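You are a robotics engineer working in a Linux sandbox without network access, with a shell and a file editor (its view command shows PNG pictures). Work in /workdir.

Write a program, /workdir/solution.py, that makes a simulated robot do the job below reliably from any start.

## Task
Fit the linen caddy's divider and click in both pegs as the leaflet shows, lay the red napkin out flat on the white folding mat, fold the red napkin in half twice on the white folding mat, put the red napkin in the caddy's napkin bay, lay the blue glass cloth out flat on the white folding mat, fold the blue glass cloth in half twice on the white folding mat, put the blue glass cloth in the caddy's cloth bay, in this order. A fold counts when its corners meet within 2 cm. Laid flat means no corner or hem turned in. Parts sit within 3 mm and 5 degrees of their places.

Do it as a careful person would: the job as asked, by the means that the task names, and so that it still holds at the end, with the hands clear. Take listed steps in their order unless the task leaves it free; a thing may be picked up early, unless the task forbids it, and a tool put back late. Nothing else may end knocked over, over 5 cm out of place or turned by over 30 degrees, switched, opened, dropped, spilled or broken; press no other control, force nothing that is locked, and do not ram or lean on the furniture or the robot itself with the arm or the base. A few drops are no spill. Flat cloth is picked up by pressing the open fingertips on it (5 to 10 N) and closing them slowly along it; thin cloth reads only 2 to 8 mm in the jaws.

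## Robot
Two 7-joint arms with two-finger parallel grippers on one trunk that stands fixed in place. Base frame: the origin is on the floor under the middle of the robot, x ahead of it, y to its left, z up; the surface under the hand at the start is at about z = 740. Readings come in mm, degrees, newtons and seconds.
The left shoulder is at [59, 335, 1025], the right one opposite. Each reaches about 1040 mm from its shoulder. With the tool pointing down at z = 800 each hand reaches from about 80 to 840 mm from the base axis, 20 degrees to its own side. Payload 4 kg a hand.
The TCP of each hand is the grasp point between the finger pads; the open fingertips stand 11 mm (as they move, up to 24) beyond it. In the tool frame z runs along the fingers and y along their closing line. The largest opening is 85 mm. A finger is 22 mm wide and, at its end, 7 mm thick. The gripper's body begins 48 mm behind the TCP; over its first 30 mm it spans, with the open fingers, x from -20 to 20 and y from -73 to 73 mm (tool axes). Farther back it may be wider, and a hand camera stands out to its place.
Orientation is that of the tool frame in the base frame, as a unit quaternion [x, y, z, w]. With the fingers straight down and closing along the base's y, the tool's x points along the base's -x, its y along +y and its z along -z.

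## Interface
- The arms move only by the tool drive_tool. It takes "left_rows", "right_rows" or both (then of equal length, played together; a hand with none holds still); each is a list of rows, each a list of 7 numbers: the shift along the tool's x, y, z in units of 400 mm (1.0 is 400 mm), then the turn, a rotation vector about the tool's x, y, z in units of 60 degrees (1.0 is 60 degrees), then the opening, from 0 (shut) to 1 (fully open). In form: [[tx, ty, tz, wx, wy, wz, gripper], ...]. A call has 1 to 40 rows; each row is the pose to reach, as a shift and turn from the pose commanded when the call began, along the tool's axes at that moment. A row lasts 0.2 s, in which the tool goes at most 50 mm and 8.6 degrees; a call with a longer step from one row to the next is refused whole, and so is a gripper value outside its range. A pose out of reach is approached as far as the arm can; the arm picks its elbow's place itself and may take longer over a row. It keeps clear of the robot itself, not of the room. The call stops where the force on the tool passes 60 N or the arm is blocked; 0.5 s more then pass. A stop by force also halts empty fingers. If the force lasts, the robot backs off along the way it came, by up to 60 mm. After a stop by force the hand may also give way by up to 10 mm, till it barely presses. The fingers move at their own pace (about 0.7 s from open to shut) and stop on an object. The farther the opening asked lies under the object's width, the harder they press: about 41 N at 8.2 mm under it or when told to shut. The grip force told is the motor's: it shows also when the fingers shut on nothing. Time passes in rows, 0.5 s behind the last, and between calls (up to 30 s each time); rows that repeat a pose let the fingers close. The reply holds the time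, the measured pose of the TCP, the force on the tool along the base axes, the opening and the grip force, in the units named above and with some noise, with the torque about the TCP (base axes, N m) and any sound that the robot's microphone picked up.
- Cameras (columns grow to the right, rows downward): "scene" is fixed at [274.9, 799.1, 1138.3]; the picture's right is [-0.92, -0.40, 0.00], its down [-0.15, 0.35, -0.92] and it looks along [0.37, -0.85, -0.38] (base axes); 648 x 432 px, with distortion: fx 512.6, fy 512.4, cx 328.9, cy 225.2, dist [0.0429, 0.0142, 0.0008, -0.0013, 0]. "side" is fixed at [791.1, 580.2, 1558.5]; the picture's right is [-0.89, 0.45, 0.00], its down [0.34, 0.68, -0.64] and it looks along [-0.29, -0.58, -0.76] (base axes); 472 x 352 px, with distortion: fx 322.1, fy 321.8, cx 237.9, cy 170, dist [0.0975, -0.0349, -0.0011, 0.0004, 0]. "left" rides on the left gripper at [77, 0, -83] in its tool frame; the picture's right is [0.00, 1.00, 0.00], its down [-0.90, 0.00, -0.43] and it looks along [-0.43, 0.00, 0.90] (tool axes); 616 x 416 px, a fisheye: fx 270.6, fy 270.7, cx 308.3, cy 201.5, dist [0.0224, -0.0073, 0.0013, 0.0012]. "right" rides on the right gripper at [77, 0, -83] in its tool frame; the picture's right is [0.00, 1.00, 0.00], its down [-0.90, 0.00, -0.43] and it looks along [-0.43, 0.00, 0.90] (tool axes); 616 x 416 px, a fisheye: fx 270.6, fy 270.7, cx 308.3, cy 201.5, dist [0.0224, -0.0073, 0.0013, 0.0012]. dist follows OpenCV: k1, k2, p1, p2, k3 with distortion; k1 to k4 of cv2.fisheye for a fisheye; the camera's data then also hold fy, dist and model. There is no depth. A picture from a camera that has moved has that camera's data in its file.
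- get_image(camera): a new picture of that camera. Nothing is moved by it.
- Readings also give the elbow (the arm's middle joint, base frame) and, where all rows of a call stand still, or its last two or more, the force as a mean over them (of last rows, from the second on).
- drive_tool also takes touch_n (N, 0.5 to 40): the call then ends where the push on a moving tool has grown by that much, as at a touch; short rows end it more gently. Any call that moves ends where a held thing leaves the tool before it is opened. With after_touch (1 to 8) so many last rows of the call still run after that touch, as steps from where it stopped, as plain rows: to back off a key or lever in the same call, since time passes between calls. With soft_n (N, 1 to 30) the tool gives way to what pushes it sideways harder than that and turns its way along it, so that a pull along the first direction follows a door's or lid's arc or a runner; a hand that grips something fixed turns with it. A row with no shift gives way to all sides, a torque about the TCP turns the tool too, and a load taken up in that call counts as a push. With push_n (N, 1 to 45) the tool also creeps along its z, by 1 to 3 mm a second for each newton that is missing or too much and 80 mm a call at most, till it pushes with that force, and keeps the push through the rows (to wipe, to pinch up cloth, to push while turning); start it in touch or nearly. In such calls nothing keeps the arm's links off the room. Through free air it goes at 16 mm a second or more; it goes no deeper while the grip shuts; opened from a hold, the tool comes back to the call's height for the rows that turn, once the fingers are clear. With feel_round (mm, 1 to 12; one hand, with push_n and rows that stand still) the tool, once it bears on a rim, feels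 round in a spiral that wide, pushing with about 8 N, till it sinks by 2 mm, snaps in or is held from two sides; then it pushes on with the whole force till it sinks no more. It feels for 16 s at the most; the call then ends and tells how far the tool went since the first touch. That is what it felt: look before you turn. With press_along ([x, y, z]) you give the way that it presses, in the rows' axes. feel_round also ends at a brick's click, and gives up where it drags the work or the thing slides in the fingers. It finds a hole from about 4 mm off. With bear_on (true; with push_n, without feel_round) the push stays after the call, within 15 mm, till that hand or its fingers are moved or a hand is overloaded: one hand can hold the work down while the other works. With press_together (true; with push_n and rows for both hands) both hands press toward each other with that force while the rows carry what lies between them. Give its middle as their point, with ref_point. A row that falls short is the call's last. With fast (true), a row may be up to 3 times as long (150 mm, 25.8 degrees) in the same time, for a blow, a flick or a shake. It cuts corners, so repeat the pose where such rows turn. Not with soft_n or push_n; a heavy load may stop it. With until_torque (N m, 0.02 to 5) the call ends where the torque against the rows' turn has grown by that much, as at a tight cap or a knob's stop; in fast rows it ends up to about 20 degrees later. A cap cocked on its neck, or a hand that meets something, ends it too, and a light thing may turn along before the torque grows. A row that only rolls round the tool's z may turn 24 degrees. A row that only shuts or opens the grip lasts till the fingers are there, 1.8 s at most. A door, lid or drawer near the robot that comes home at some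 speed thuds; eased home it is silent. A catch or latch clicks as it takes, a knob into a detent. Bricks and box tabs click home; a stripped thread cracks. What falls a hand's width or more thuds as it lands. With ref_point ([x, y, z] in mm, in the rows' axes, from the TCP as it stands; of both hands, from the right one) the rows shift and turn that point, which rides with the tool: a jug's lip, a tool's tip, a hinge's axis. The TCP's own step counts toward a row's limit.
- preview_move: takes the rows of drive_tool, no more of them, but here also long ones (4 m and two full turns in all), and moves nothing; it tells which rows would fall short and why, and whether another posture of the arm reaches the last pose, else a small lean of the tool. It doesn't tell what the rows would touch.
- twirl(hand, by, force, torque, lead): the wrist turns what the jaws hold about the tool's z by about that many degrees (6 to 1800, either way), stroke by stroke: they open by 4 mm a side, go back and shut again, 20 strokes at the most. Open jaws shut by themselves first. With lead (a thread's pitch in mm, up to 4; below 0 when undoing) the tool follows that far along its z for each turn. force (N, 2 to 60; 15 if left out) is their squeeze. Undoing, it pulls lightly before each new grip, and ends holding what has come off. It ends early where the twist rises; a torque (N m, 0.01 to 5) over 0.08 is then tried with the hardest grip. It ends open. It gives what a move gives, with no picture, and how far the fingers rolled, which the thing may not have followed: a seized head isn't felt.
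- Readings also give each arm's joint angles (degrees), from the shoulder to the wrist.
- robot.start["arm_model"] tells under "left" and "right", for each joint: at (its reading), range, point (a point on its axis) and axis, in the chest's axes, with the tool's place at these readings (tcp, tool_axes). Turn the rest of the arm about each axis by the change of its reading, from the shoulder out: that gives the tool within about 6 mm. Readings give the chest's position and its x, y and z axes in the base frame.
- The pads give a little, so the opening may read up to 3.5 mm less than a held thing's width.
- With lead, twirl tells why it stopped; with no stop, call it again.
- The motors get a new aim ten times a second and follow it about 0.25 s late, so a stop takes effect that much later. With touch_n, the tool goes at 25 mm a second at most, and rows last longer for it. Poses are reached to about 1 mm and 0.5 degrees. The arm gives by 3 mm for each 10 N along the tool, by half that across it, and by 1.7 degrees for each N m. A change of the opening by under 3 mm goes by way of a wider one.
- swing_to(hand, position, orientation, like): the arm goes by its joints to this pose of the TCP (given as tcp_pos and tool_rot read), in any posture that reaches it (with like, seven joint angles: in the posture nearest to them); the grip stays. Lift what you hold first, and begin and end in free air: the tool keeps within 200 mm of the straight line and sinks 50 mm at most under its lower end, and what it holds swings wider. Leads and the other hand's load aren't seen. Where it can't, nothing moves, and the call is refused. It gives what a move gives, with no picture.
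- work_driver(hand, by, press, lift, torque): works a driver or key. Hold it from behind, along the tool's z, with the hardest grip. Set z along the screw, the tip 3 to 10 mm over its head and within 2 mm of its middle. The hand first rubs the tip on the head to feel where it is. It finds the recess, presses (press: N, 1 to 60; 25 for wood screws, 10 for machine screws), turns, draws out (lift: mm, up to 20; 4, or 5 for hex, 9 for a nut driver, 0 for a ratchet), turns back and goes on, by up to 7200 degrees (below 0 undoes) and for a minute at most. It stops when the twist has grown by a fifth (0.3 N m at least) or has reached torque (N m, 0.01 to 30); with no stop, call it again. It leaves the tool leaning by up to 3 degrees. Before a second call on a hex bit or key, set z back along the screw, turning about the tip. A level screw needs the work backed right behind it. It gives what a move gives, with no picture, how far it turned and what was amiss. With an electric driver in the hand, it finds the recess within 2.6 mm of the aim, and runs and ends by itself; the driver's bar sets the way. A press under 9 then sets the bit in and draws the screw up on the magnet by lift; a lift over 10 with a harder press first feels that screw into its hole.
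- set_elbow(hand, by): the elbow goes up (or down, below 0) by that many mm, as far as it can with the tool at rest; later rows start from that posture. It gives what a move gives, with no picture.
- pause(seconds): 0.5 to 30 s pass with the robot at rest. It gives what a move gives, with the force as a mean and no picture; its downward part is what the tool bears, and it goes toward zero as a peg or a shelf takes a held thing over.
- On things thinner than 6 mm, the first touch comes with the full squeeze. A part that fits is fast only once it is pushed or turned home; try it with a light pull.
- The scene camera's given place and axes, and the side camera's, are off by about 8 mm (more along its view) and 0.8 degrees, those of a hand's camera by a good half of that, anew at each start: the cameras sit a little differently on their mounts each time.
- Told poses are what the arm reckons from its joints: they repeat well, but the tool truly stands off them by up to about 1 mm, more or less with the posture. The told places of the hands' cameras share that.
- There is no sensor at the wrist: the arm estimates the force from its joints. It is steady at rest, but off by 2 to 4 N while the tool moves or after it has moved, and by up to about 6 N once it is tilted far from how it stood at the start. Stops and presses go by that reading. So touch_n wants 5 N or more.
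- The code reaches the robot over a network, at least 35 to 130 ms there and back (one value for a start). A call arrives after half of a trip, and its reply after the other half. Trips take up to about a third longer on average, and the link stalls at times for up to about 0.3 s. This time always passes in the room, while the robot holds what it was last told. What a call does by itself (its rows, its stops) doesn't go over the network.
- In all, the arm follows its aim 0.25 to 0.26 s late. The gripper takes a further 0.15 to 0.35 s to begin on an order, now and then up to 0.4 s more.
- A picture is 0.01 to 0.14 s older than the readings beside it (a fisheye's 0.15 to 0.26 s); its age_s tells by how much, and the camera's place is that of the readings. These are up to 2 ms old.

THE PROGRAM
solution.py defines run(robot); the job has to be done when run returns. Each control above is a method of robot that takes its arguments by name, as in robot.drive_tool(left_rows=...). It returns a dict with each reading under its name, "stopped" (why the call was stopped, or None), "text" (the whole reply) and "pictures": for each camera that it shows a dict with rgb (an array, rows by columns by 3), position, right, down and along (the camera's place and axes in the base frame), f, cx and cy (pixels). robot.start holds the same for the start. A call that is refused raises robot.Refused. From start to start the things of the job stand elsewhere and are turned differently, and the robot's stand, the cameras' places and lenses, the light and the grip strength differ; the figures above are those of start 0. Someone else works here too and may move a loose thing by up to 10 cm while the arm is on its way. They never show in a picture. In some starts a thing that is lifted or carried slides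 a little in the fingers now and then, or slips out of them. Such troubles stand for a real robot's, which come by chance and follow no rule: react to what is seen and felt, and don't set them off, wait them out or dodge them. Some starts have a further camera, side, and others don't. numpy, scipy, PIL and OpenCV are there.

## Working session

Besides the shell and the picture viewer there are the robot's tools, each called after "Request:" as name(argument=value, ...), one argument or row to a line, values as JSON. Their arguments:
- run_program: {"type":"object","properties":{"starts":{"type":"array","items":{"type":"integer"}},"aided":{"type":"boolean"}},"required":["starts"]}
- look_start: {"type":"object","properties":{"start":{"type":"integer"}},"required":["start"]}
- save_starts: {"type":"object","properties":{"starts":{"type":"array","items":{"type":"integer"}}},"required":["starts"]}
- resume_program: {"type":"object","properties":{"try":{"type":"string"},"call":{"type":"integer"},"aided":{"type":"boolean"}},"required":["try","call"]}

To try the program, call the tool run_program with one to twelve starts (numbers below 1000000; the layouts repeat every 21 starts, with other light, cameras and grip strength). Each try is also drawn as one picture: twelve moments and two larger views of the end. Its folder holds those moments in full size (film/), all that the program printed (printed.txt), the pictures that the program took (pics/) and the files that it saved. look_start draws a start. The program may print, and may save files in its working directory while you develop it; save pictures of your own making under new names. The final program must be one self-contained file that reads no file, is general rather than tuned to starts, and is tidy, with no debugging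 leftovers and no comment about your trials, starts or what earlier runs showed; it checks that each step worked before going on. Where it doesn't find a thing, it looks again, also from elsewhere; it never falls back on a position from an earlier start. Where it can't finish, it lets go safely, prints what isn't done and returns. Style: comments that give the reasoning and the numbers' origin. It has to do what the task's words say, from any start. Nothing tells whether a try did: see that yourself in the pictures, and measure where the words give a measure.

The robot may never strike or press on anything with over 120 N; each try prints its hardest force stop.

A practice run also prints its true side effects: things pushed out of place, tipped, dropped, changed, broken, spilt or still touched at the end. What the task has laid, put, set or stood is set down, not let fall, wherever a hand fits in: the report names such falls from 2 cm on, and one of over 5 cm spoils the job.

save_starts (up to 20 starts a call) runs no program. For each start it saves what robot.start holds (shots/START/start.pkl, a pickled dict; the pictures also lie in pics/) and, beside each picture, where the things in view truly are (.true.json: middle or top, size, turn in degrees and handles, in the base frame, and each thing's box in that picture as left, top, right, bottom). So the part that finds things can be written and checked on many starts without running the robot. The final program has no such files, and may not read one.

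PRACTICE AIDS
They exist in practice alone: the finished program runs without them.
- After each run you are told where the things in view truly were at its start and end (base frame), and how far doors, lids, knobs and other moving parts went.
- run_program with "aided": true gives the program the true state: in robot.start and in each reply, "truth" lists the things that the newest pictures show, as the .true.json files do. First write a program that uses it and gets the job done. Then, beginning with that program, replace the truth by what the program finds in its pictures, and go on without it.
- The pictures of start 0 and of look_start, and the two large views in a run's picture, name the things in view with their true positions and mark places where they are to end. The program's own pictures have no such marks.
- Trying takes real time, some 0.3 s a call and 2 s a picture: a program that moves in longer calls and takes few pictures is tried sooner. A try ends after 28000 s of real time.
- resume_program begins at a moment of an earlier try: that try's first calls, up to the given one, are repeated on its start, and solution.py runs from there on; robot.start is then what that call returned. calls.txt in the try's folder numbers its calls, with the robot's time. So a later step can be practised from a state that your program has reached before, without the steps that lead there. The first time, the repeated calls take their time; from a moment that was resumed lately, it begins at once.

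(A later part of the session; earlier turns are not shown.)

```bash
cd /workdir && cat src/85_fold.py src/88_stow.py
```

```text
# ---------------------------------------------------------------- making corners meet
# A corner is named by its `ways`: the outward directions of its two edges, the fold's direction first.

def corner_of(outline, ways):
    """Where the outermost edges near a corner would meet."""
    corner = outline.box[np.argmax(outline.box @ sum(ways))]
    for _ in range(3):
        local = (outline.rim - corner) @ np.transpose(ways)
        corner = corner + sum(way * max(local[(np.abs(local[:, 1 - k] + 21) < 11) & (np.abs(local[:, k]) < 70), k], default=0)
                              for k, way in enumerate(ways))
    return corner


def bare_spot(bench, outline, corner):
    """The nearest place on the mat where a fingertip meets no cloth."""
    spots, rim = corner + grid(np.arange(-120, 121, 6), np.arange(-120, 121, 6), 0), outline.rim[:, :2].astype(np.float32)
    spots = spots[(np.abs((spots - bench.mat) @ bench.mat_axes)[:, :2] < MAT_HALF - 1).all(1)
                  & (clearance(spots + TIP * UP, tool(0), 20, bench.obstacles()) > 8)]
    return min(spots, key=lambda spot: length(spot - corner) + 1e3 * (cv2.pointPolygonTest(rim, spot[:2].tolist(), True) > -18))


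def shortfalls(corner, ways, layers, gauge, slack):
    """A search for feel(): by how much the innermost layer falls short of the outermost, along each way.

    Pictures don't show the layers of a plain cloth, but a fingertip counts them. `gauge` is a point
    and the number of layers there. Returns None if all layers come within `slack` of the corner."""
    full = (yield gauge[0], []) + (layers - gauge[1] - 0.45) * LAYER
    if (yield corner - slack * sum(ways), -np.array(ways)) > full:
        return None
    found = []
    for way, other in (ways, ways[::-1]):
        for depth in (8, 15, 22, 30, 40, 52):
            if (yield corner - depth * way - (found[0] + 20 if found else 28) * other, [-way]) > full:
                break
        else:
            raise Setback('a layer lies far from its corner')
        # A layer shows once the fingertip is 2 mm on it, and its edge lies somewhere in the last step.
        found.append(depth - 5.5)
    return np.array(found)


def align(bench, colour, bases, layers, slack, rounds):
    """Slide the top layer until it meets the others at some corners, given as (lowest layer's corner, ways).

    Returns the outline and, for each corner, what shortfalls() found last."""
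    for attempt in range(rounds + 1):
        outline = see_cloth(bench, colour, bases[0][0] - 70 * sum(bases[0][1]) if len(bases) == 1 else (bases[0][0] + bases[1][0]) / 2)
        report(bench, 'ONCE' if layers == 2 else 'TWICE', outline)  #DEV
        corners = [(at(corner_of(outline, ways), bench.floor(base - 50 * sum(ways))), ways) for base, ways in bases]
        gauges = [(corner - 50 * sum(ways), layers) if corner[2] == CADDY_FLOOR else (bare_spot(bench, outline, corner), 0)
                  for corner, ways in corners]
        found = feel(bench, [[corner - 4 * sum(ways), gauge[0], corner - 35 * sum(ways)] for (corner, ways), gauge in zip(corners, gauges)],
                     bases[0][1][0], [shortfalls(*corner, layers, gauge, slack) for corner, gauge in zip(corners, gauges)])
        shifts, tips = [], []
        for (base, ways), (corner, _), short in zip(bases, corners, found):
            print('  layers', layers, 'over', (np.array(ways) @ (corner - base)).round(), 'short', short)  #DEV
            if short is None:
                continue
            # The top layer is the outermost one if the outline has grown past the lowest layer's corner.
            over = np.clip(np.array(ways) @ (corner - base), 0, short)
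            outer = over > short / 2
            if short.max() < 5:
                tips.append((corner - 55 * unit(sum(ways)), unit(sum(ways))))
            else:
                shift = np.where(outer, -short, short) if layers == 2 else np.where(outer, -over, short - over)
                shifts.append((corner - (26 + short * ~outer) @ np.array(ways), shift * (short > 5) @ np.array(ways)))
        if attempt == rounds or not shifts + tips:
            return outline, found
        # Where both edges meet and the corner doesn't, its tip is turned in.
        smooth(bench, tips)
        if shifts:
            nudge(bench, shifts, bases[0][1][0])


def align_four(bench, colour, base):
    """Bring the four corners of the twice folded cloth together. Returns the outline and how far they are apart."""
    corner, ways = base
    outline, (short,) = align(bench, colour, [base], 4, 13, P['trial'])
    for _ in range(P['peels']):
        if short is None or length(short) < 15:
            break
        # To get at the third layer, the fourth is slid back from it and returned afterwards.
        spot, back = at(corner_of(outline, ways) - (short + 20) @ np.array(ways), corner[2]), -(44 + min(short[0], 20)) * ways[0] - 10 * ways[1]
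        print(' PEEL')  #DEV
        nudge(bench, [(spot, back)], ways[0])
        align(bench, colour, [base], 3, 11, 2)
        nudge(bench, [(spot + 0.9 * back, -0.9 * back)], ways[0])
        outline, (short,) = align(bench, colour, [base], 4, 13, 2)
    return outline, 0 if short is None else length(short)


# ---------------------------------------------------------------- folding

HEM = 21.0  # so much of a pinched hem stands upright in the jaws


def hem_grip(bench, outline, corner, beside, along, width, outside, drop):
    """A pinch on the edge between two corners, `along` mm from the first."""
    way = unit(beside - corner)
    inward = np.cross(UP, way) * np.sign(np.cross(UP, way) @ (outline.middle - corner))
    offsets = outline.rim - corner - along * way
    # The outer finger has to clear whatever sticks out most across its width.
    near = (length(np.cross(offsets, inward)) < 12) & (length(offsets) < 40)
    edge = corner + along * way + min(offsets[near] @ inward, default=0) * inward
    grips = [edge_grip(bench, edge, inward, width - spare, outside - spare, drop) for spare in (0, 2, 4)]
    return next((grip for grip in grips if grip.sweep == grip.width), grips[0])


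def mirrored(grip, moved, goals, standing):
    """Where the fingertips of a pinch belong once the edge `moved` lies on the edge `goals`, and their way there.

    Both edges are pairs of corners, and it is the first ones that have to meet."""
    old, new = unit(moved[1] - moved[0]), unit(goals[1] - goals[0])
    mirror = np.outer(new, old) + np.outer(np.cross(new, UP), np.cross(UP, old))
    return goals[0] + mirror @ (grip.edge + standing * grip.inward - moved[0]), -mirror @ grip.inward


def folding_course(bench, grip, end, way):
    start, swing = at(anchor(grip), MAT_TOP), wrap(bearing(way) - bearing(grip.inward))
    # The arc stays a tenth inside the half circle about the crease, so the lower half isn't lifted.
    arc = [Station([start + (end - start) * s + np.sin(np.pi * s) ** 0.8 * 0.45 * length(end - start) * UP],
                   turn(UP, s * swing) @ grip.inward, -3, 0.29) for s in np.arange(1, 8) / 8]
    return [pinch_station(bench, grip)] + arc + [Station([end, end + 24 * way], way, -3, 0.6, 14)]


def end_of(corners, way, first):
    """The two corners that lie farthest along a way; of these the one farthest along `first` leads."""
    return sorted(sorted(corners, key=lambda corner: corner @ way)[2:], key=lambda corner: -corner @ first)


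def halved(outline, way):
    """The outline that a fold along this way should leave."""
    moved, goals = (end_of(outline.corners()[0], sign * way, np.cross(UP, way)) for sign in (-1, 1))
    ring = goals + [(goals[k] + moved[k]) / 2 for k in (1, 0)]
    return Outline(np.concatenate([np.linspace(ring[k - 1], ring[k], 100, endpoint=False) for k in range(4)]), True)


def fold_options(bench, outline, way, opened=None):
    """The ways to share a fold between the hands, as (cost, grips, poses, ways at the end).

    For the second fold, `opened` points from the first crease to the open side; that side's grip comes first."""
    first, second = np.cross(UP, way) if opened is None else opened, opened is not None
    moved, goals = (end_of(outline.corners()[0], sign * way, first) for sign in (-1, 1))
    grips = [hem_grip(bench, outline, *moved[::order], *values) for order, values in zip((1, -1), P['second'] if second else [P['first']] * 2)]
    if second:
        # The hands are too wide to stand upright this close. Beside the crease, one layer brings the other along.
        grips[1] = grips[1]._replace(care=0.02)
    ends, ways = zip(*(mirrored(grip, moved[::order], goals[::order], P['stand2'] if second else P['stand1']) for grip, order in zip(grips, (1, -1))))
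    # The hem between the hands doesn't stretch.
    excess = unit(ends[1] - ends[0]) * max(length(ends[1] - ends[0]) - length(anchor(grips[1]) - anchor(grips[0])) - 2, 0)
    ends = np.array(ends) + np.outer((0, -1) if second else (0.5, -0.5), excess)
    courses = [folding_course(bench, grip, at(end, MAT_TOP + (P['level2'] if second else P['level1'])), along) for grip, end, along in zip(grips, ends, ways)]
    options = []
    for hands in itertools.permutations(HANDS):
        taken = dict(zip(hands, grips))
        if (taken['left'].edge - taken['right'].edge)[1] > -60:
            cost, poses = plan(bench, dict(zip(hands, courses)), facing_away(taken) if second else None)
            # A fold needs the whole sweep, to catch every layer and to keep the cloth in its place.
            options.append((cost + 30 * sum(grip.sweep < grip.width for grip in grips), taken, poses, dict(zip(hands, ways))))
    return options


def fold(bench, colour, outline, way, opened=None):
    """Carry one edge over to the other. If a layer stays behind, the edge is laid back and the result is False."""
    bot, options = bench.bot, fold_options(bench, outline, way, opened)
    print('  fold options', [(np.round(o[0]).item(), ''.join(h[0] for h in o[1])) for o in options], round(bearing(way)))  #DEV
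    _, grips, poses, ways = first_in_reach(bench, options)
    mark(bench, 'fold', list(grips.values()), [g.sweep for g in grips.values()])  #DEV
    layers(bench, grips, way)  #DEV
    pinch(bench, grips, poses, P['press'] if opened is None else P['press2'])
    passed = 1
    if opened is not None:
        (hand, grip), passed = next(iter(grips.items())), 3
        bot.go({h: poses[h][1:passed] for h in grips}, step=25, rest=2)
        place = grip.edge + grid(np.arange(8, 41, 4), np.arange(-8, 13, 4)) @ np.array([grip.inward, -opened])
        cam = bench.eyes.look(hand)
        seen = shown(cam, colour, place)
        print('  left behind? %.2f of %d' % ((seen > 0.5).mean(), np.isfinite(seen).sum()), in_jaws(bench, grips))  #DEV
        cv2.imwrite('behind%03d.jpg' % bot.state['time_s'], cam['rgb'][..., ::-1])  #DEV
        if (seen > 0.5).mean() > 0.25:
            bot.go({h: [poses[h][1], (poses[h][0][0] + (HEM + grip.outside - grip.width / 2) * grip.inward + 8 * UP, poses[h][0][1], None)]
                    for h, grip in grips.items()}, step=25, rest=1)
            lay_hem(bench, {h: -grip.inward for h, grip in grips.items()})
            return False
    bot.go({h: poses[h][passed:] for h in grips}, step=25, rest=1)
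    print('  over pitch %s lean %s' % ([round(np.degrees(np.arcsin(-bot.axes(h)[:, 2] @ ways[h]))) for h in grips], [round(lean_of(bot.axes(h))) for h in grips]), in_jaws(bench, grips))  #DEV
    lay_hem(bench, ways)
    cs(bench, 'laid')  #DEV
    return True


def fold_ways(bench, outline):
    """The directions of the two folds that the arms find easiest."""
    x, y = bench.mat_axes.T[:2]

    def cost(first, second):
        options = fold_options(bench, outline, first), fold_options(bench, halved(outline, first), second, first)
        # Beside the caddy there is little room for the fingers. With the last crease toward it, the cloth goes in without a turn.
        return sum(min(option[0] for option in each) for each in options) + 40 * (first @ y > 0.5) + 15 * abs(second @ x)
    return min(((x, -y), (-x, -y), (-y, x), (-y, -x), (y, x)), key=lambda ways: cost(*ways))


def fold_twice(bench, colour, outline):
    """Returns the folded cloth's outline, the ways of its open corner and how far the corners are apart there."""
    first, second = fold_ways(bench, outline)
    bases = [(corner_of(outline, ways), ways) for ways in ((first, second), (first, -second))]
    fold(bench, colour, outline, first)
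    for _ in range(3):
        outline, found = align(bench, colour, bases, 2, 9, 3)
        checkpoint(bench, 'once')  #DEV
        if any(short is not None and length(short) > 20 for short in found) or outline.area > 0.6 * CLOTH_SIDES[colour].prod():
            raise Setback("the corners of the first fold don't meet")
        bases = [(corner_of(outline, ways), ways) for _, ways in bases]
        if fold(bench, colour, outline, second, first):
            break
    else:
        raise Setback('the fingers catch only one layer')
    ways = second, first
    if P['closed']:
        align(bench, colour, [(corner_of(outline, (second, -first)), (second, -first))], 4, 18, 1)
    outline, apart = align_four(bench, colour, (at(bases[0][0], MAT_TOP), ways))
    return outline, ways, apart


# ---------------------------------------------------------------- into the bay

def stowing_course(bench, colour, grip, hang, aside):
    """Lift the folded cloth by its last crease, and draw it over the bay's near wall so that it trails flat.

    `hang` is its length below the fingertips."""
    caddy, start = bench.caddy, at(anchor(grip), MAT_TOP)
    # Stations are told along the pinch's inward way, which points back from the way that the cloth goes.
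    swing, bay = wrap(bearing(-caddy.y) - bearing(grip.inward)), caddy.bay(colour) + aside * caddy.x
    above = bay - 150 * caddy.y + (hang + 30) * UP
    lifted = start + 45 * grip.inward + (hang + 30) * UP
    course = [pinch_station(bench, grip), Station([start + 12 * grip.inward + 70 * UP], grip.inward, -20, 0.29)]
    course += [Station([lifted + share * (above - lifted)], turn(UP, share * swing) @ grip.inward, -15, 0.29) for share in (0, 0.33, 0.67, 1)]
    # The crease stands 21 mm tall in the jaws, and it should fall 10 mm short of the far wall.
    end = BAY_HALF - 10 - HEM - 3
    return course + [Station([bay + along * caddy.y + rise * UP], -caddy.y, -pitch, 0.6, opening)
                     for along, rise, pitch, opening in ((-110, hang + 8, 15, 0), (-40, hang - 15, 15, 0), (10, 65, 15, 0), (end, 35, 8, 0), (end, 13, 8, 16))]


def stow(bench, colour, outline, ways):
    """Put the folded cloth in its bay. Returns the ways of its open corner there."""
    bot, caddy = bench.bot, bench.caddy
    crease = end_of(outline.corners()[0], -ways[0], ways[1])
    depth = np.ptp(outline.rim @ ways[0])
    grip = hem_grip(bench, outline, *crease, 0.45 * length(crease[1] - crease[0]), 50, 7, 5)._replace(care=0.05)
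    side = caddy.x * np.sign(np.cross(ways[0], ways[1])[2])
    # The open corner gets the most room, so that a fingertip fits beside it.
    closed = (grip.edge - outline.rim @ np.outer(ways[1], ways[1])).dot(ways[1]).max()
    aside = (closed + 9 - BAY_HALF) * (side @ caddy.x)
    options = []
    for hand in HANDS:
        cost, poses = plan(bench, {hand: stowing_course(bench, colour, grip, depth - 20, aside)})
        options.append((cost, {hand: grip}, poses))
    print('  stow options', [round(o[0]) for o in options], 'aside %.0f' % aside)  #DEV
    _, grips, poses = first_in_reach(bench, options)
    mark(bench, 'stow', [grip], [grip.sweep])  #DEV
    hand, = grips
    pinch(bench, grips, poses, 8)
    bot.go({hand: poses[hand][1:6]}, step=28, rest=4)
    cs(bench, 'hanging')  #DEV
    bot.go({hand: poses[hand][6:]}, step=20, rest=2)
    cs(bench, 'down')  #DEV
    bot.drive({hand: [(bot.place(hand) - back * bot.axes(hand)[:, 2], bot.axes(hand), 16) for back in (0, 0.3, 0, 0.3, 4, 12, 24, 40, 70)]})
    return -caddy.y, side
```

```bash
cd /workdir && cat src/70_outline.py src/80_cloth.py
```

```text
# ---------------------------------------------------------------- seeing cloth

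CLOTH_SIDES = {'red': np.array([290.0, 290.0]), 'blue': np.array([263.0, 303.0])}  # as they lie when laid out
TAUT_SIDES = {'red': np.array([297.0, 297.0]), 'blue': np.array([275.0, 310.0])}  # and when drawn straight

Vertex = collections.namedtuple('Vertex', 'index point inward angle')


class Outline:
    """A cloth's outline from above: points 2 mm apart, counter-clockwise."""

    def __init__(self, rim, whole):
        self.whole = whole
        flat = rim[:, :2].astype(np.float32)
        if cv2.contourArea(flat, oriented=True) < 0:
            rim = rim[::-1]
        run = np.r_[0, np.cumsum(length(np.diff(rim, axis=0, append=rim[:1])))]
        self.rim = np.stack([np.interp(np.arange(0, run[-1], 2), run[:-1], values, period=run[-1]) for values in rim.T], -1)
        self.area = cv2.contourArea(flat)
        box = cv2.boxPoints(cv2.minAreaRect(flat))
        self.box = np.insert(box if cv2.contourArea(box, oriented=True) > 0 else box[::-1], 2, rim[0, 2], axis=1).astype(float)
        self.middle = self.box.mean(0)

    def vertices(self):
        """The convex bends of the outline, judged over 24 mm each way."""
        before, after = (np.roll(self.rim, shift, 0) - self.rim for shift in (12, -12))
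        angles = np.where(np.cross(after, before)[:, 2] > 0, angle(before, after), 180)
        return [Vertex(k, self.rim[k], unit(unit(before[k]) + unit(after[k])), angles[k])
                for k in np.flatnonzero((angles == ndimage.minimum_filter1d(angles, 21, mode='wrap')) & (angles < 150))]

    def stretch(self, first, last):
        return np.roll(self.rim, -first, 0)[:(last - first) % len(self.rim) + 1]

    def waviness(self, first, last):
        """How far the outline between two of its points strays from the straight line."""
        part = self.stretch(first, last)
        return length(np.cross(part - part[0], unit(part[-1] - part[0]))).max()

    def corners(self):
        """The four corners of a flat cloth, and how far short of each it ends.

        A corner is where its two hems would meet. Hems bow by 10 mm, so each is followed only near
        the corner, yet beyond the 25 mm that a pinched tip spoils."""
        def meeting(one, other):
            lines = []
            for part in (one, other):
                dx, dy, x, y = cv2.fitLine(part[:, :2].astype(np.float32), cv2.DIST_HUBER, 2, 0.01, 0.01).ravel()
                lines.append((dy, -dx, dx * y - dy * x))
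            meet = np.cross(*lines)
            return at(meet / (meet[2] + 1e-9), self.box[0, 2])

        found = []
        for corner in self.box:
            rim = np.roll(self.rim, -int(length(self.rim - corner).argmin()), 0)
            point = meeting(rim[14:48], rim[-48:-14])
            found.append(point if length(point - corner) < 45 and angle(rim[40] - rim[14], rim[-40] - rim[-14]) < 115 else corner)
        return np.array(found), np.array([length(self.rim - corner).min() for corner in found])

    def nearest(self, point):
        return int(length(self.rim - point).argmin())


def outline_in(cam, colour, centre, allowed, z=MAT_TOP + 2):
    """The largest patch of a colour where `allowed` holds, or None if it is too small for a cloth."""
    view = TopView(cam, centre, 330, z)
    patch = ((np.nan_to_num(shown(cam, colour, view.grid)) > 0.5) & allowed(view.grid)).astype(np.uint8)
    # The glass cloth's white stripes are 6 mm wide.
    patch = cv2.morphologyEx(patch, cv2.MORPH_CLOSE, cv2.getStructuringElement(cv2.MORPH_ELLIPSE, (13, 13)))
    patch = cv2.morphologyEx(patch, cv2.MORPH_OPEN, np.ones((3, 3)))
    rim = max(cv2.findContours(patch, cv2.RETR_EXTERNAL, cv2.CHAIN_APPROX_NONE)[0], key=cv2.contourArea, default=None)
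    if rim is None or cv2.contourArea(rim) < 4000:
        return None
    columns, rows = rim[:, 0].T
    whole = ndimage.binary_erosion(view.seen, iterations=4)[rows, columns].all()
    return Outline(ndimage.gaussian_filter1d(view.points(rim[:, 0]), 1.5, axis=0, mode='wrap'), whole)


def see_cloth(bench, colour, around):
    """The cloth's outline from straight above. It is sought around a point first, then all over the table."""
    bot = bench.bot

    def on_table(points):
        # The floor tiles, which are red too, show beyond the table's edge, 25 mm before the mat.
        x, y, _ = np.moveaxis((points - bench.mat) @ bench.mat_axes, -1, 0)
        for p in MASKS: x = np.where(length((points - p)[..., :2]) < 22, 999, x)  #DEV
        return (x > -MAT_HALF[0] - 22) & (x < 330) & (bench.caddy.local(points)[..., 1] < 95)

    for target in [around] + [bench.on_mat(x, y) for x, y in ((0, -350), (0, 0), (30, 290), (50, -620))]:
        for height in (420, 470, 500):
            hand = 'right' if target[1] < 130 else 'left'
            other = HANDS[hand == 'left']
            bot.travel({hand: bot.viewing(hand, target, height), other: bot.parked(other)}, rest=2)
            cam = bench.eyes.look(hand)
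            outline = outline_in(cam, colour, target, on_table)
            sketch(bench, colour, cam, outline, target)  #DEV
            if outline is None:
                break
            if outline.whole and length((outline.middle - target)[:2]) < 130:
                return outline
            target = outline.middle
        else:
            return outline
    raise Setback('the %s cloth is not to be seen' % colour)


# ---------------------------------------------------------------- laying flat

SIDE = {'left': 1, 'right': -1}


def lifting_course(bench, grips, hand):
    """From two pinches straight up, then round and over until the cloth hangs across the mat."""
    tips = {h: anchor(grip) - 4 * grip.inward for h, grip in grips.items()}
    line, middle, grip = tips['left'] - tips['right'], (tips['left'] + tips['right']) / 2, grips[hand]
    swing, square = wrap(bearing(bench.mat_axes[:, 1]) - bearing(line)), unit(np.cross(line, UP))
    # The closing line turns the short way until it is square to the line between the hands.
    ahead, first = 1 if square @ grip.inward > 0 else -1, pinch_station(bench, grip)
    return [first._replace(way=ahead * first.way, pitch=ahead * first.pitch),
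            Station([at(tips[hand], MAT_TOP + 90)], ahead * grip.inward, 0, 0.19)] + [
        Station([at(middle + moved * (bench.mat - middle) + SIDE[hand] * turn(UP, swung * swing) @ line / 2, MAT_TOP + rise)],
                turn(UP, swung * swing) @ square, 0, 0.1, 0, 28 * SIDE[hand])
        for moved, swung, rise in ((0.3, 0, 200), (0.7, 0.2, 290), (1, 0.6, 320), (1, 1, 320))]


def laying_course(bench, hand, span, hang, ahead, aside, beyond, splay=45):
    """Lay the hanging cloth down away from the robot, dragging it, until the hands are `ahead` of the mat's middle.

    With `beyond` its hem is first let down past the table's edge, 197 mm before the mat's middle.
    Drawn up over that edge and over the mat's, the trailing tips can't get under the cloth."""
    x, side = bench.mat_axes[:, 0], SIDE[hand]
    if beyond:
        path = (-185, hang + 32), (-222, hang + 15), (-222, hang - 50), (-150, hang - 70), (ahead - 160, 140), (ahead - 85, 60)
    else:
        path = (ahead - hang - 40, hang + 30), (ahead - hang - 22, hang - 5), (ahead - hang + 45, hang - 50), (ahead - 110, 100)
    y = aside + side * span / 2
    # A corner is let go along its diagonal and well pitched, else its tip keeps standing up.
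    return [Station([bench.on_mat(along, y, MAT_TOP + rise)], x, 12, 0.1, 0, 28 * side) for along, rise in path] + [
        Station([bench.on_mat(ahead - 45, y, MAT_TOP + 30)], turn(UP, 0.67 * splay * side) @ x, 20, 0.2),
        release_station(bench.on_mat(ahead, y, MAT_TOP + 4), turn(UP, splay * side) @ x, 20, wipe=10)]


def turns_over(grips):
    """Whether the side that is now on top will lie underneath."""
    line = grips['left'].edge - grips['right'].edge
    return sum(np.cross(grip.inward, line)[2] for grip in grips.values()) > 0


def pair_plans(bench, grips):
    """The ways to share two grips between the hands, as (cost, grips, poses)."""
    for one, other in (grips, grips[::-1]):
        line, taken = one.edge - other.edge, {'left': one, 'right': other}
        # The arms don't cross: the left hand is the left one, or at the cloth's left side the far one.
        if unit(line) @ bench.mat_axes[:, 1] > (-0.4 if unit(line) @ bench.mat_axes[:, 0] > 0 else 0.35):
            cost, poses = plan(bench, {h: lifting_course(bench, taken, h) + laying_course(
                bench, h, min(length(line) + 10, 285), 280, 135, 0, False) for h in HANDS})
            yield cost, taken, poses


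def stretch(bench, longest):
    """Move the hands apart until the cloth between them is taut. Returns their span."""
    bot, across, zero = bench.bot, bench.mat_axes[:, 1], None
    while True:
        span = length(bot.tips('left') - bot.tips('right')) + 10
        bot.go({h: [(bot.place(h) + SIDE[h] * 5 * across, None, None)] for h in HANDS})
        pull = (bot.force('right') - bot.force('left')) @ across / 2
        # The force reading shifts by a few newtons whenever the arms start to move, so the first step sets its zero.
        zero = pull if zero is None else zero
        print(' %.0f:%.1f' % (span, pull - zero), end='')  #DEV
        if span > longest or not all(bot.holding(h) for h in HANDS):
            bot.go({h: [(bot.place(h) - SIDE[h] * max(span / 2 - 85, 0) * across, None, None)] for h in HANDS})
            raise Setback('the cloth slid from the fingers')
        if pull - zero > 3:
            return span - 1.2 * (pull - zero) - 2


def spread(bench, grips, poses, size, odds):
    """Lift the cloth by two pinches, pull it taut between them and lay it out on the mat."""
    bot, x = bench.bot, bench.mat_axes[:, 0]
    pinch(bench, grips, poses)
    # A clean tip reads 2.4 mm at the most and takes 6 mm from the span; a kinked one takes more.
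    held = sum(np.interp(bot.opening(h), (2.2, 3), (6, 16)) for h in HANDS)
    odds = {h: odds[h] if bot.opening(h) < 4.5 else min(odds[h], 0.5) for h in HANDS}
    bot.go({h: poses[h][1:6] for h in HANDS}, step=45, rest=1)
    bot.raise_elbows(HANDS)
    span = stretch(bench, length(size) + 10)
    cloth_probe(bench, 'hanging span %.0f' % span)  #DEV
    misses = np.abs(span + held - size)
    # The cloth is laid toward the mat's right edge, which leaves the fingers room beside the caddy.
    if misses.min() < 28:
        hang = size[1 - misses.argmin()] - held / 2
        ahead, aside = (hang - held / 2) / 2, (span + held) / 2 - 160
    elif span > size.max():
        hang, ahead, aside = 230, 90, 125 - span / 2
    else:
        # The hem below the likelier corner comes to lie near the mat's middle.
        hang, ahead, aside = size.max(), 130, min((odds['right'] - odds['left']) * span / 3, 115 - span / 2)
    for beyond, splay in itertools.product((True, False)[int(misses.min() >= 28):], (45, 0)):
        courses = {h: laying_course(bench, h, span, hang, ahead, aside, beyond, splay) for h in HANDS}
        cost, poses = plan(bench, courses, {h: (facing_of(bot.axes(h), x),) for h in HANDS}, {h: 0 for h in HANDS})
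        print('  lay: held %.0f' % held, misses, 'beyond', beyond, 'cost %.0f' % cost, 'flip', turns_over(grips))  #DEV
        if cost < 300 and bot.reaches(poses):
            break
    else:
        raise Setback('the arms would not reach')
    bot.go({h: poses[h][:1 + beyond] for h in HANDS}, step=35, rest=3)
    bot.go({h: poses[h][1 + beyond:] for h in HANDS}, step=30)
    heads = [(bot.tips(h), 0.95 if misses.min() < 12 else odds[h]) for h in HANDS]
    cloth_probe(bench, 'down ' + in_jaws(bench, HANDS))  #DEV
    release(bench, {h: course[-1].way for h, course in courses.items()}, wipe=10)
    return heads, x


def corner_odds(outline, trail):
    """The outline's vertices with the chance that each is a corner of the cloth.

    A crease meets a hem at 90 degrees or more, so a sharper vertex is a corner unless a pinch made
    it. What trails last behind the hands hung lowest, and that is always a corner."""
    vertices, odds = outline.vertices(), []
    for vertex in vertices:
        chance = np.interp(vertex.angle, (95, 115, 150), (0.8, 0.3, 0.05))
        if trail is not None:
            heads, way = trail
            if vertex.point @ way < (outline.rim @ way).min() + 12:
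                chance = max(chance, np.interp(vertex.angle, (110, 150), (0.95, 0.5)))
            for head, was in heads:
                if length((vertex.point - head)[:2]) < 45:
                    chance = was * np.interp(vertex.angle, (115, 150), (1, 0.5))
        odds.append(chance)
    return vertices, odds


def promising_pairs(outline, size, trail):
    """Pairs of vertices for the two hands, as (promise, vertices, their odds of being corners)."""
    pairs = []
    for (a, p), (b, q) in itertools.combinations(zip(*corner_odds(outline, trail)), 2):
        apart = length(a.point - b.point)
        if apart < 105:
            continue
        match = np.interp(min(np.abs(apart + 4 - size)), (14, 35), (1, 0))
        straight = min(outline.waviness(a.index, b.index), outline.waviness(b.index, a.index)) < 16
        # Two neighbouring corners end the search. A corner and a point of its hem bring a neighbour to light.
        neighbours = 0 if apart > size.max() + 20 else 0.35 + 0.4 * match + 0.25 * match * straight
        ending = max(p * q, 0.5 * match * max(p, q)) * neighbours
        opening = max(p, q) * (0.2 + 0.2 * straight + 0.1 * min(apart / 200, 1)) * (apart < size.max() + 20)
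        # Taking the same two points again would change little.
        again = trail is not None and all(any(length((v.point - head)[:2]) < 50 for head, _ in trail[0]) for v in (a, b))
        pairs.append(((ending + (1 - ending) * opening) * (0.25 if again else 1), (a, b), (p, q)))
    return pairs


def vertex_grip(bench, vertex, chance, veer):
    """A fold springs out of the narrow pinch that suits a corner."""
    width = np.interp(chance, (0.5, 0.8, 0.9), (52, 42, P['tipW']))
    return edge_grip(bench, vertex.point, turn(UP, veer) @ vertex.inward, width, 9, width * np.radians(3))


def drag_by_an_edge(bench, outline, trail, missed):
    """Drag the cloth over the mat by its likeliest corner."""
    options = []
    for vertex, chance in zip(*corner_odds(outline, trail)):
        for hand, veer in itertools.product(HANDS, (0, -30, 30)):
            grip = vertex_grip(bench, vertex, chance, veer)
            cost, poses = plan(bench, {hand: [pinch_station(bench, grip)]})
            cost += 0.1 * abs(veer) + 25 * (hand == 'left') + 40 * (1 - chance)
            options.append((cost + 30 * sum(length(vertex.point - point) < 25 for point in missed), {hand: grip}, poses, chance))
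    _, grips, poses, chance = first_in_reach(bench, options)
    mark(bench, 'drag', list(grips.values()), [chance])  #DEV
    missed += [grip.edge for grip in grips.values()]
    pinch(bench, grips, poses)
    head, way = drag(bench, *grips)
    return [(head, chance)], way


def sides(outline, corners):
    """Like promising_pairs(), for a cloth that lies nearly flat."""
    vertices = []
    for corner in corners:
        inward = unit(corners.mean(0) - corner)
        near = outline.rim[length(np.cross(outline.rim - corner, inward)) < 11]
        vertices.append(Vertex(0, corner + ((near - corner) @ inward).min() * inward, inward, 90))
    return [(0.9, (vertices[k - 1], vertices[k]), (0.95, 0.95)) for k in range(4)]


def spread_once(bench, outline, size, pairs, trail, missed):
    """The most promising move that the arms can make. Returns where the hands let go, and their way.

    `missed` lists the points where a move has failed since the cloth last changed."""
    best = -np.inf, None
    pairs = [(promise * 0.6 ** sum(length(v.point - point) < 25 for v in pair for point in missed), pair, odds)
             for promise, pair, odds in pairs if length((outline.middle - bench.mat)[:2]) < 200]
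    for promise, pair, odds in sorted(pairs, key=lambda pair: -pair[0])[:6]:
        for veers in [(0, 0)] + list(itertools.product((25, -25), repeat=2)):
            if promise - 0.1 * any(veers) <= max(best[0], 0.12):
                break
            grips = [vertex_grip(bench, *choice) for choice in zip(pair, odds, veers)]
            for cost, taken, poses in pair_plans(bench, grips):
                # A pinch turns a tip under. Only if the cloth is turned over does it come to the top, to be smoothed out.
                merit = promise * (1 if turns_over(taken) else 1 - 0.4 * promise ** 2) - 0.1 * any(veers) - max(cost - 45, 0) / 200
                if cost < 130 and merit > best[0]:
                    best = merit, (taken, poses, size, dict(zip(HANDS, odds if taken['left'] is grips[0] else odds[::-1])))
                    best_cost = cost  #DEV
    if best[1] is None:
        return drag_by_an_edge(bench, outline, trail, missed)
    mark(bench, 'pair %.2f cost %.0f' % (best[0], best_cost), list(best[1][0].values()), list(best[1][3].values()))  #DEV
    missed += [grip.edge for grip in best[1][0].values()]
    # How the cloth is laid down is settled once it hangs.
    if not hover(bench, best[1][0], {h: poses[:6] for h, poses in best[1][1].items()}):
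        raise Setback('the arms would not reach')
    return spread(bench, *best[1])


def flatness(outline, size):
    """None unless the cloth lies open; else its corners, how far short of each it ends, and whether its hems lie well."""
    if outline.area < 0.85 * size.prod():
        return None
    corners, gaps = outline.corners()
    ends = [outline.nearest(corner) for corner in corners]
    waves = max(outline.waviness(ends[k - 1], ends[k]) for k in range(4))
    sides = length(corners - np.roll(corners, 1, 0))
    short = min((np.tile(wanted, 2) - sides for wanted in (size, size[::-1])), key=lambda short: np.abs(short).sum()).max()
    print('  flat? gaps', gaps, 'waves %.0f short %.0f area %.2f' % (waves, short, outline.area / size.prod()))  #DEV
    if gaps.max() > 45 or waves > 35 or short > 45:
        return None
    # A hem that is turned in takes 20 mm or more from the outline, and a blunt corner some of that too.
    return corners, gaps, max(waves - 4, short) < 16 + max(gaps.max() - 10, 0) and outline.area > 0.955 * size.prod()


def square_up(bench, colour, corners):
    """The two nudges that do most to draw a flat cloth into a rectangle on the mat; none if it is one."""
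    local = ((corners - bench.mat) @ bench.mat_axes)[:, :2]
    quarters = np.sign(local - local.mean(0))
    half = min((TAUT_SIDES[colour][::order] / 2 for order in (1, -1)), key=lambda half: np.abs(local - local.mean(0) - quarters * half).sum())
    # Around the cloth, 17 mm of mat are wanted for the outer finger of a pinch.
    play = np.maximum(MAT_HALF - half - 17, 0) + 2
    shifts = np.c_[np.clip(local.mean(0), -play, play) + quarters * half - local, np.zeros(4)] @ bench.mat_axes.T
    print('  square_up', shifts[:, :2].round().astype(int).tolist())  #DEV
    if length(shifts).max() < 7:
        return []
    # Limp cloth follows a pull, whereas a push only wrinkles it.
    outward = unit(corners - corners.mean(0))
    need = 0.5 * length(shifts) + (shifts * outward).sum(1)
    return [(at(corners[k] - 45 * outward[k], MAT_TOP), shifts[k]) for k in np.argsort(-need)[:2]]


def lay_flat(bench, colour, around):
    """Returns the flat cloth's outline."""
    size, trail, missed, smoothed, squared = CLOTH_SIDES[colour], None, [], 0, 0
    for _ in range(ROUNDS):
        outline = see_cloth(bench, colour, around)
        around = outline.middle
        corners, gaps, even = flatness(outline, size) or (None, None, False)
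        defects(bench, corners, gaps)  #DEV
        if bench.bot.state['time_s'] > P['until'] + (corners is not None) * 80: break  #DEV
        try:
            if corners is not None:
                # A tip that is turned in falls 12 mm or more short of its corner, one that stands up about 9.
                blunt = gaps > (4, 8, 11)[min(smoothed, 2)]
                pulls = square_up(bench, colour, corners)
                on_mat = np.all(np.abs((corners - bench.mat) @ bench.mat_axes)[:, :2] < MAT_HALF + 3)
                if blunt.any() and smoothed < 3 and (on_mat or squared >= 2):
                    outward = unit(corners - corners.mean(0))
                    smooth(bench, [(corners[k] - max(62, 2 * gaps[k] + 10) * outward[k], outward[k]) for k in np.flatnonzero(blunt)])
                    smoothed += 1
                    continue
                if pulls and squared < 4 + 2 * (not on_mat) and (smoothed < 3 or not blunt.any()):
                    nudge(bench, pulls, bench.mat_axes[:, 0])
                    squared += 1
                    continue
                if even and on_mat and gaps.max() < 11:
                    return outline
            pairs = promising_pairs(outline, size, trail) if corners is None else sides(outline, corners)
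            trail = spread_once(bench, outline, size, pairs, trail, missed)
            around, missed, smoothed, squared = bench.mat, [], 0, 0
        except Setback as trouble:
            print('Laying out the %s cloth: %s.' % (colour, trouble))
            if any(bench.bot.tips(h)[2] > CADDY_RIM + 30 and bench.bot.asked[h] == 0 for h in HANDS):
                trail, missed, around = None, [], bench.mat
            smoothed, squared = smoothed + 1, squared + 1
            put_down(bench)
    raise Setback("the %s cloth won't lie flat" % colour)
```

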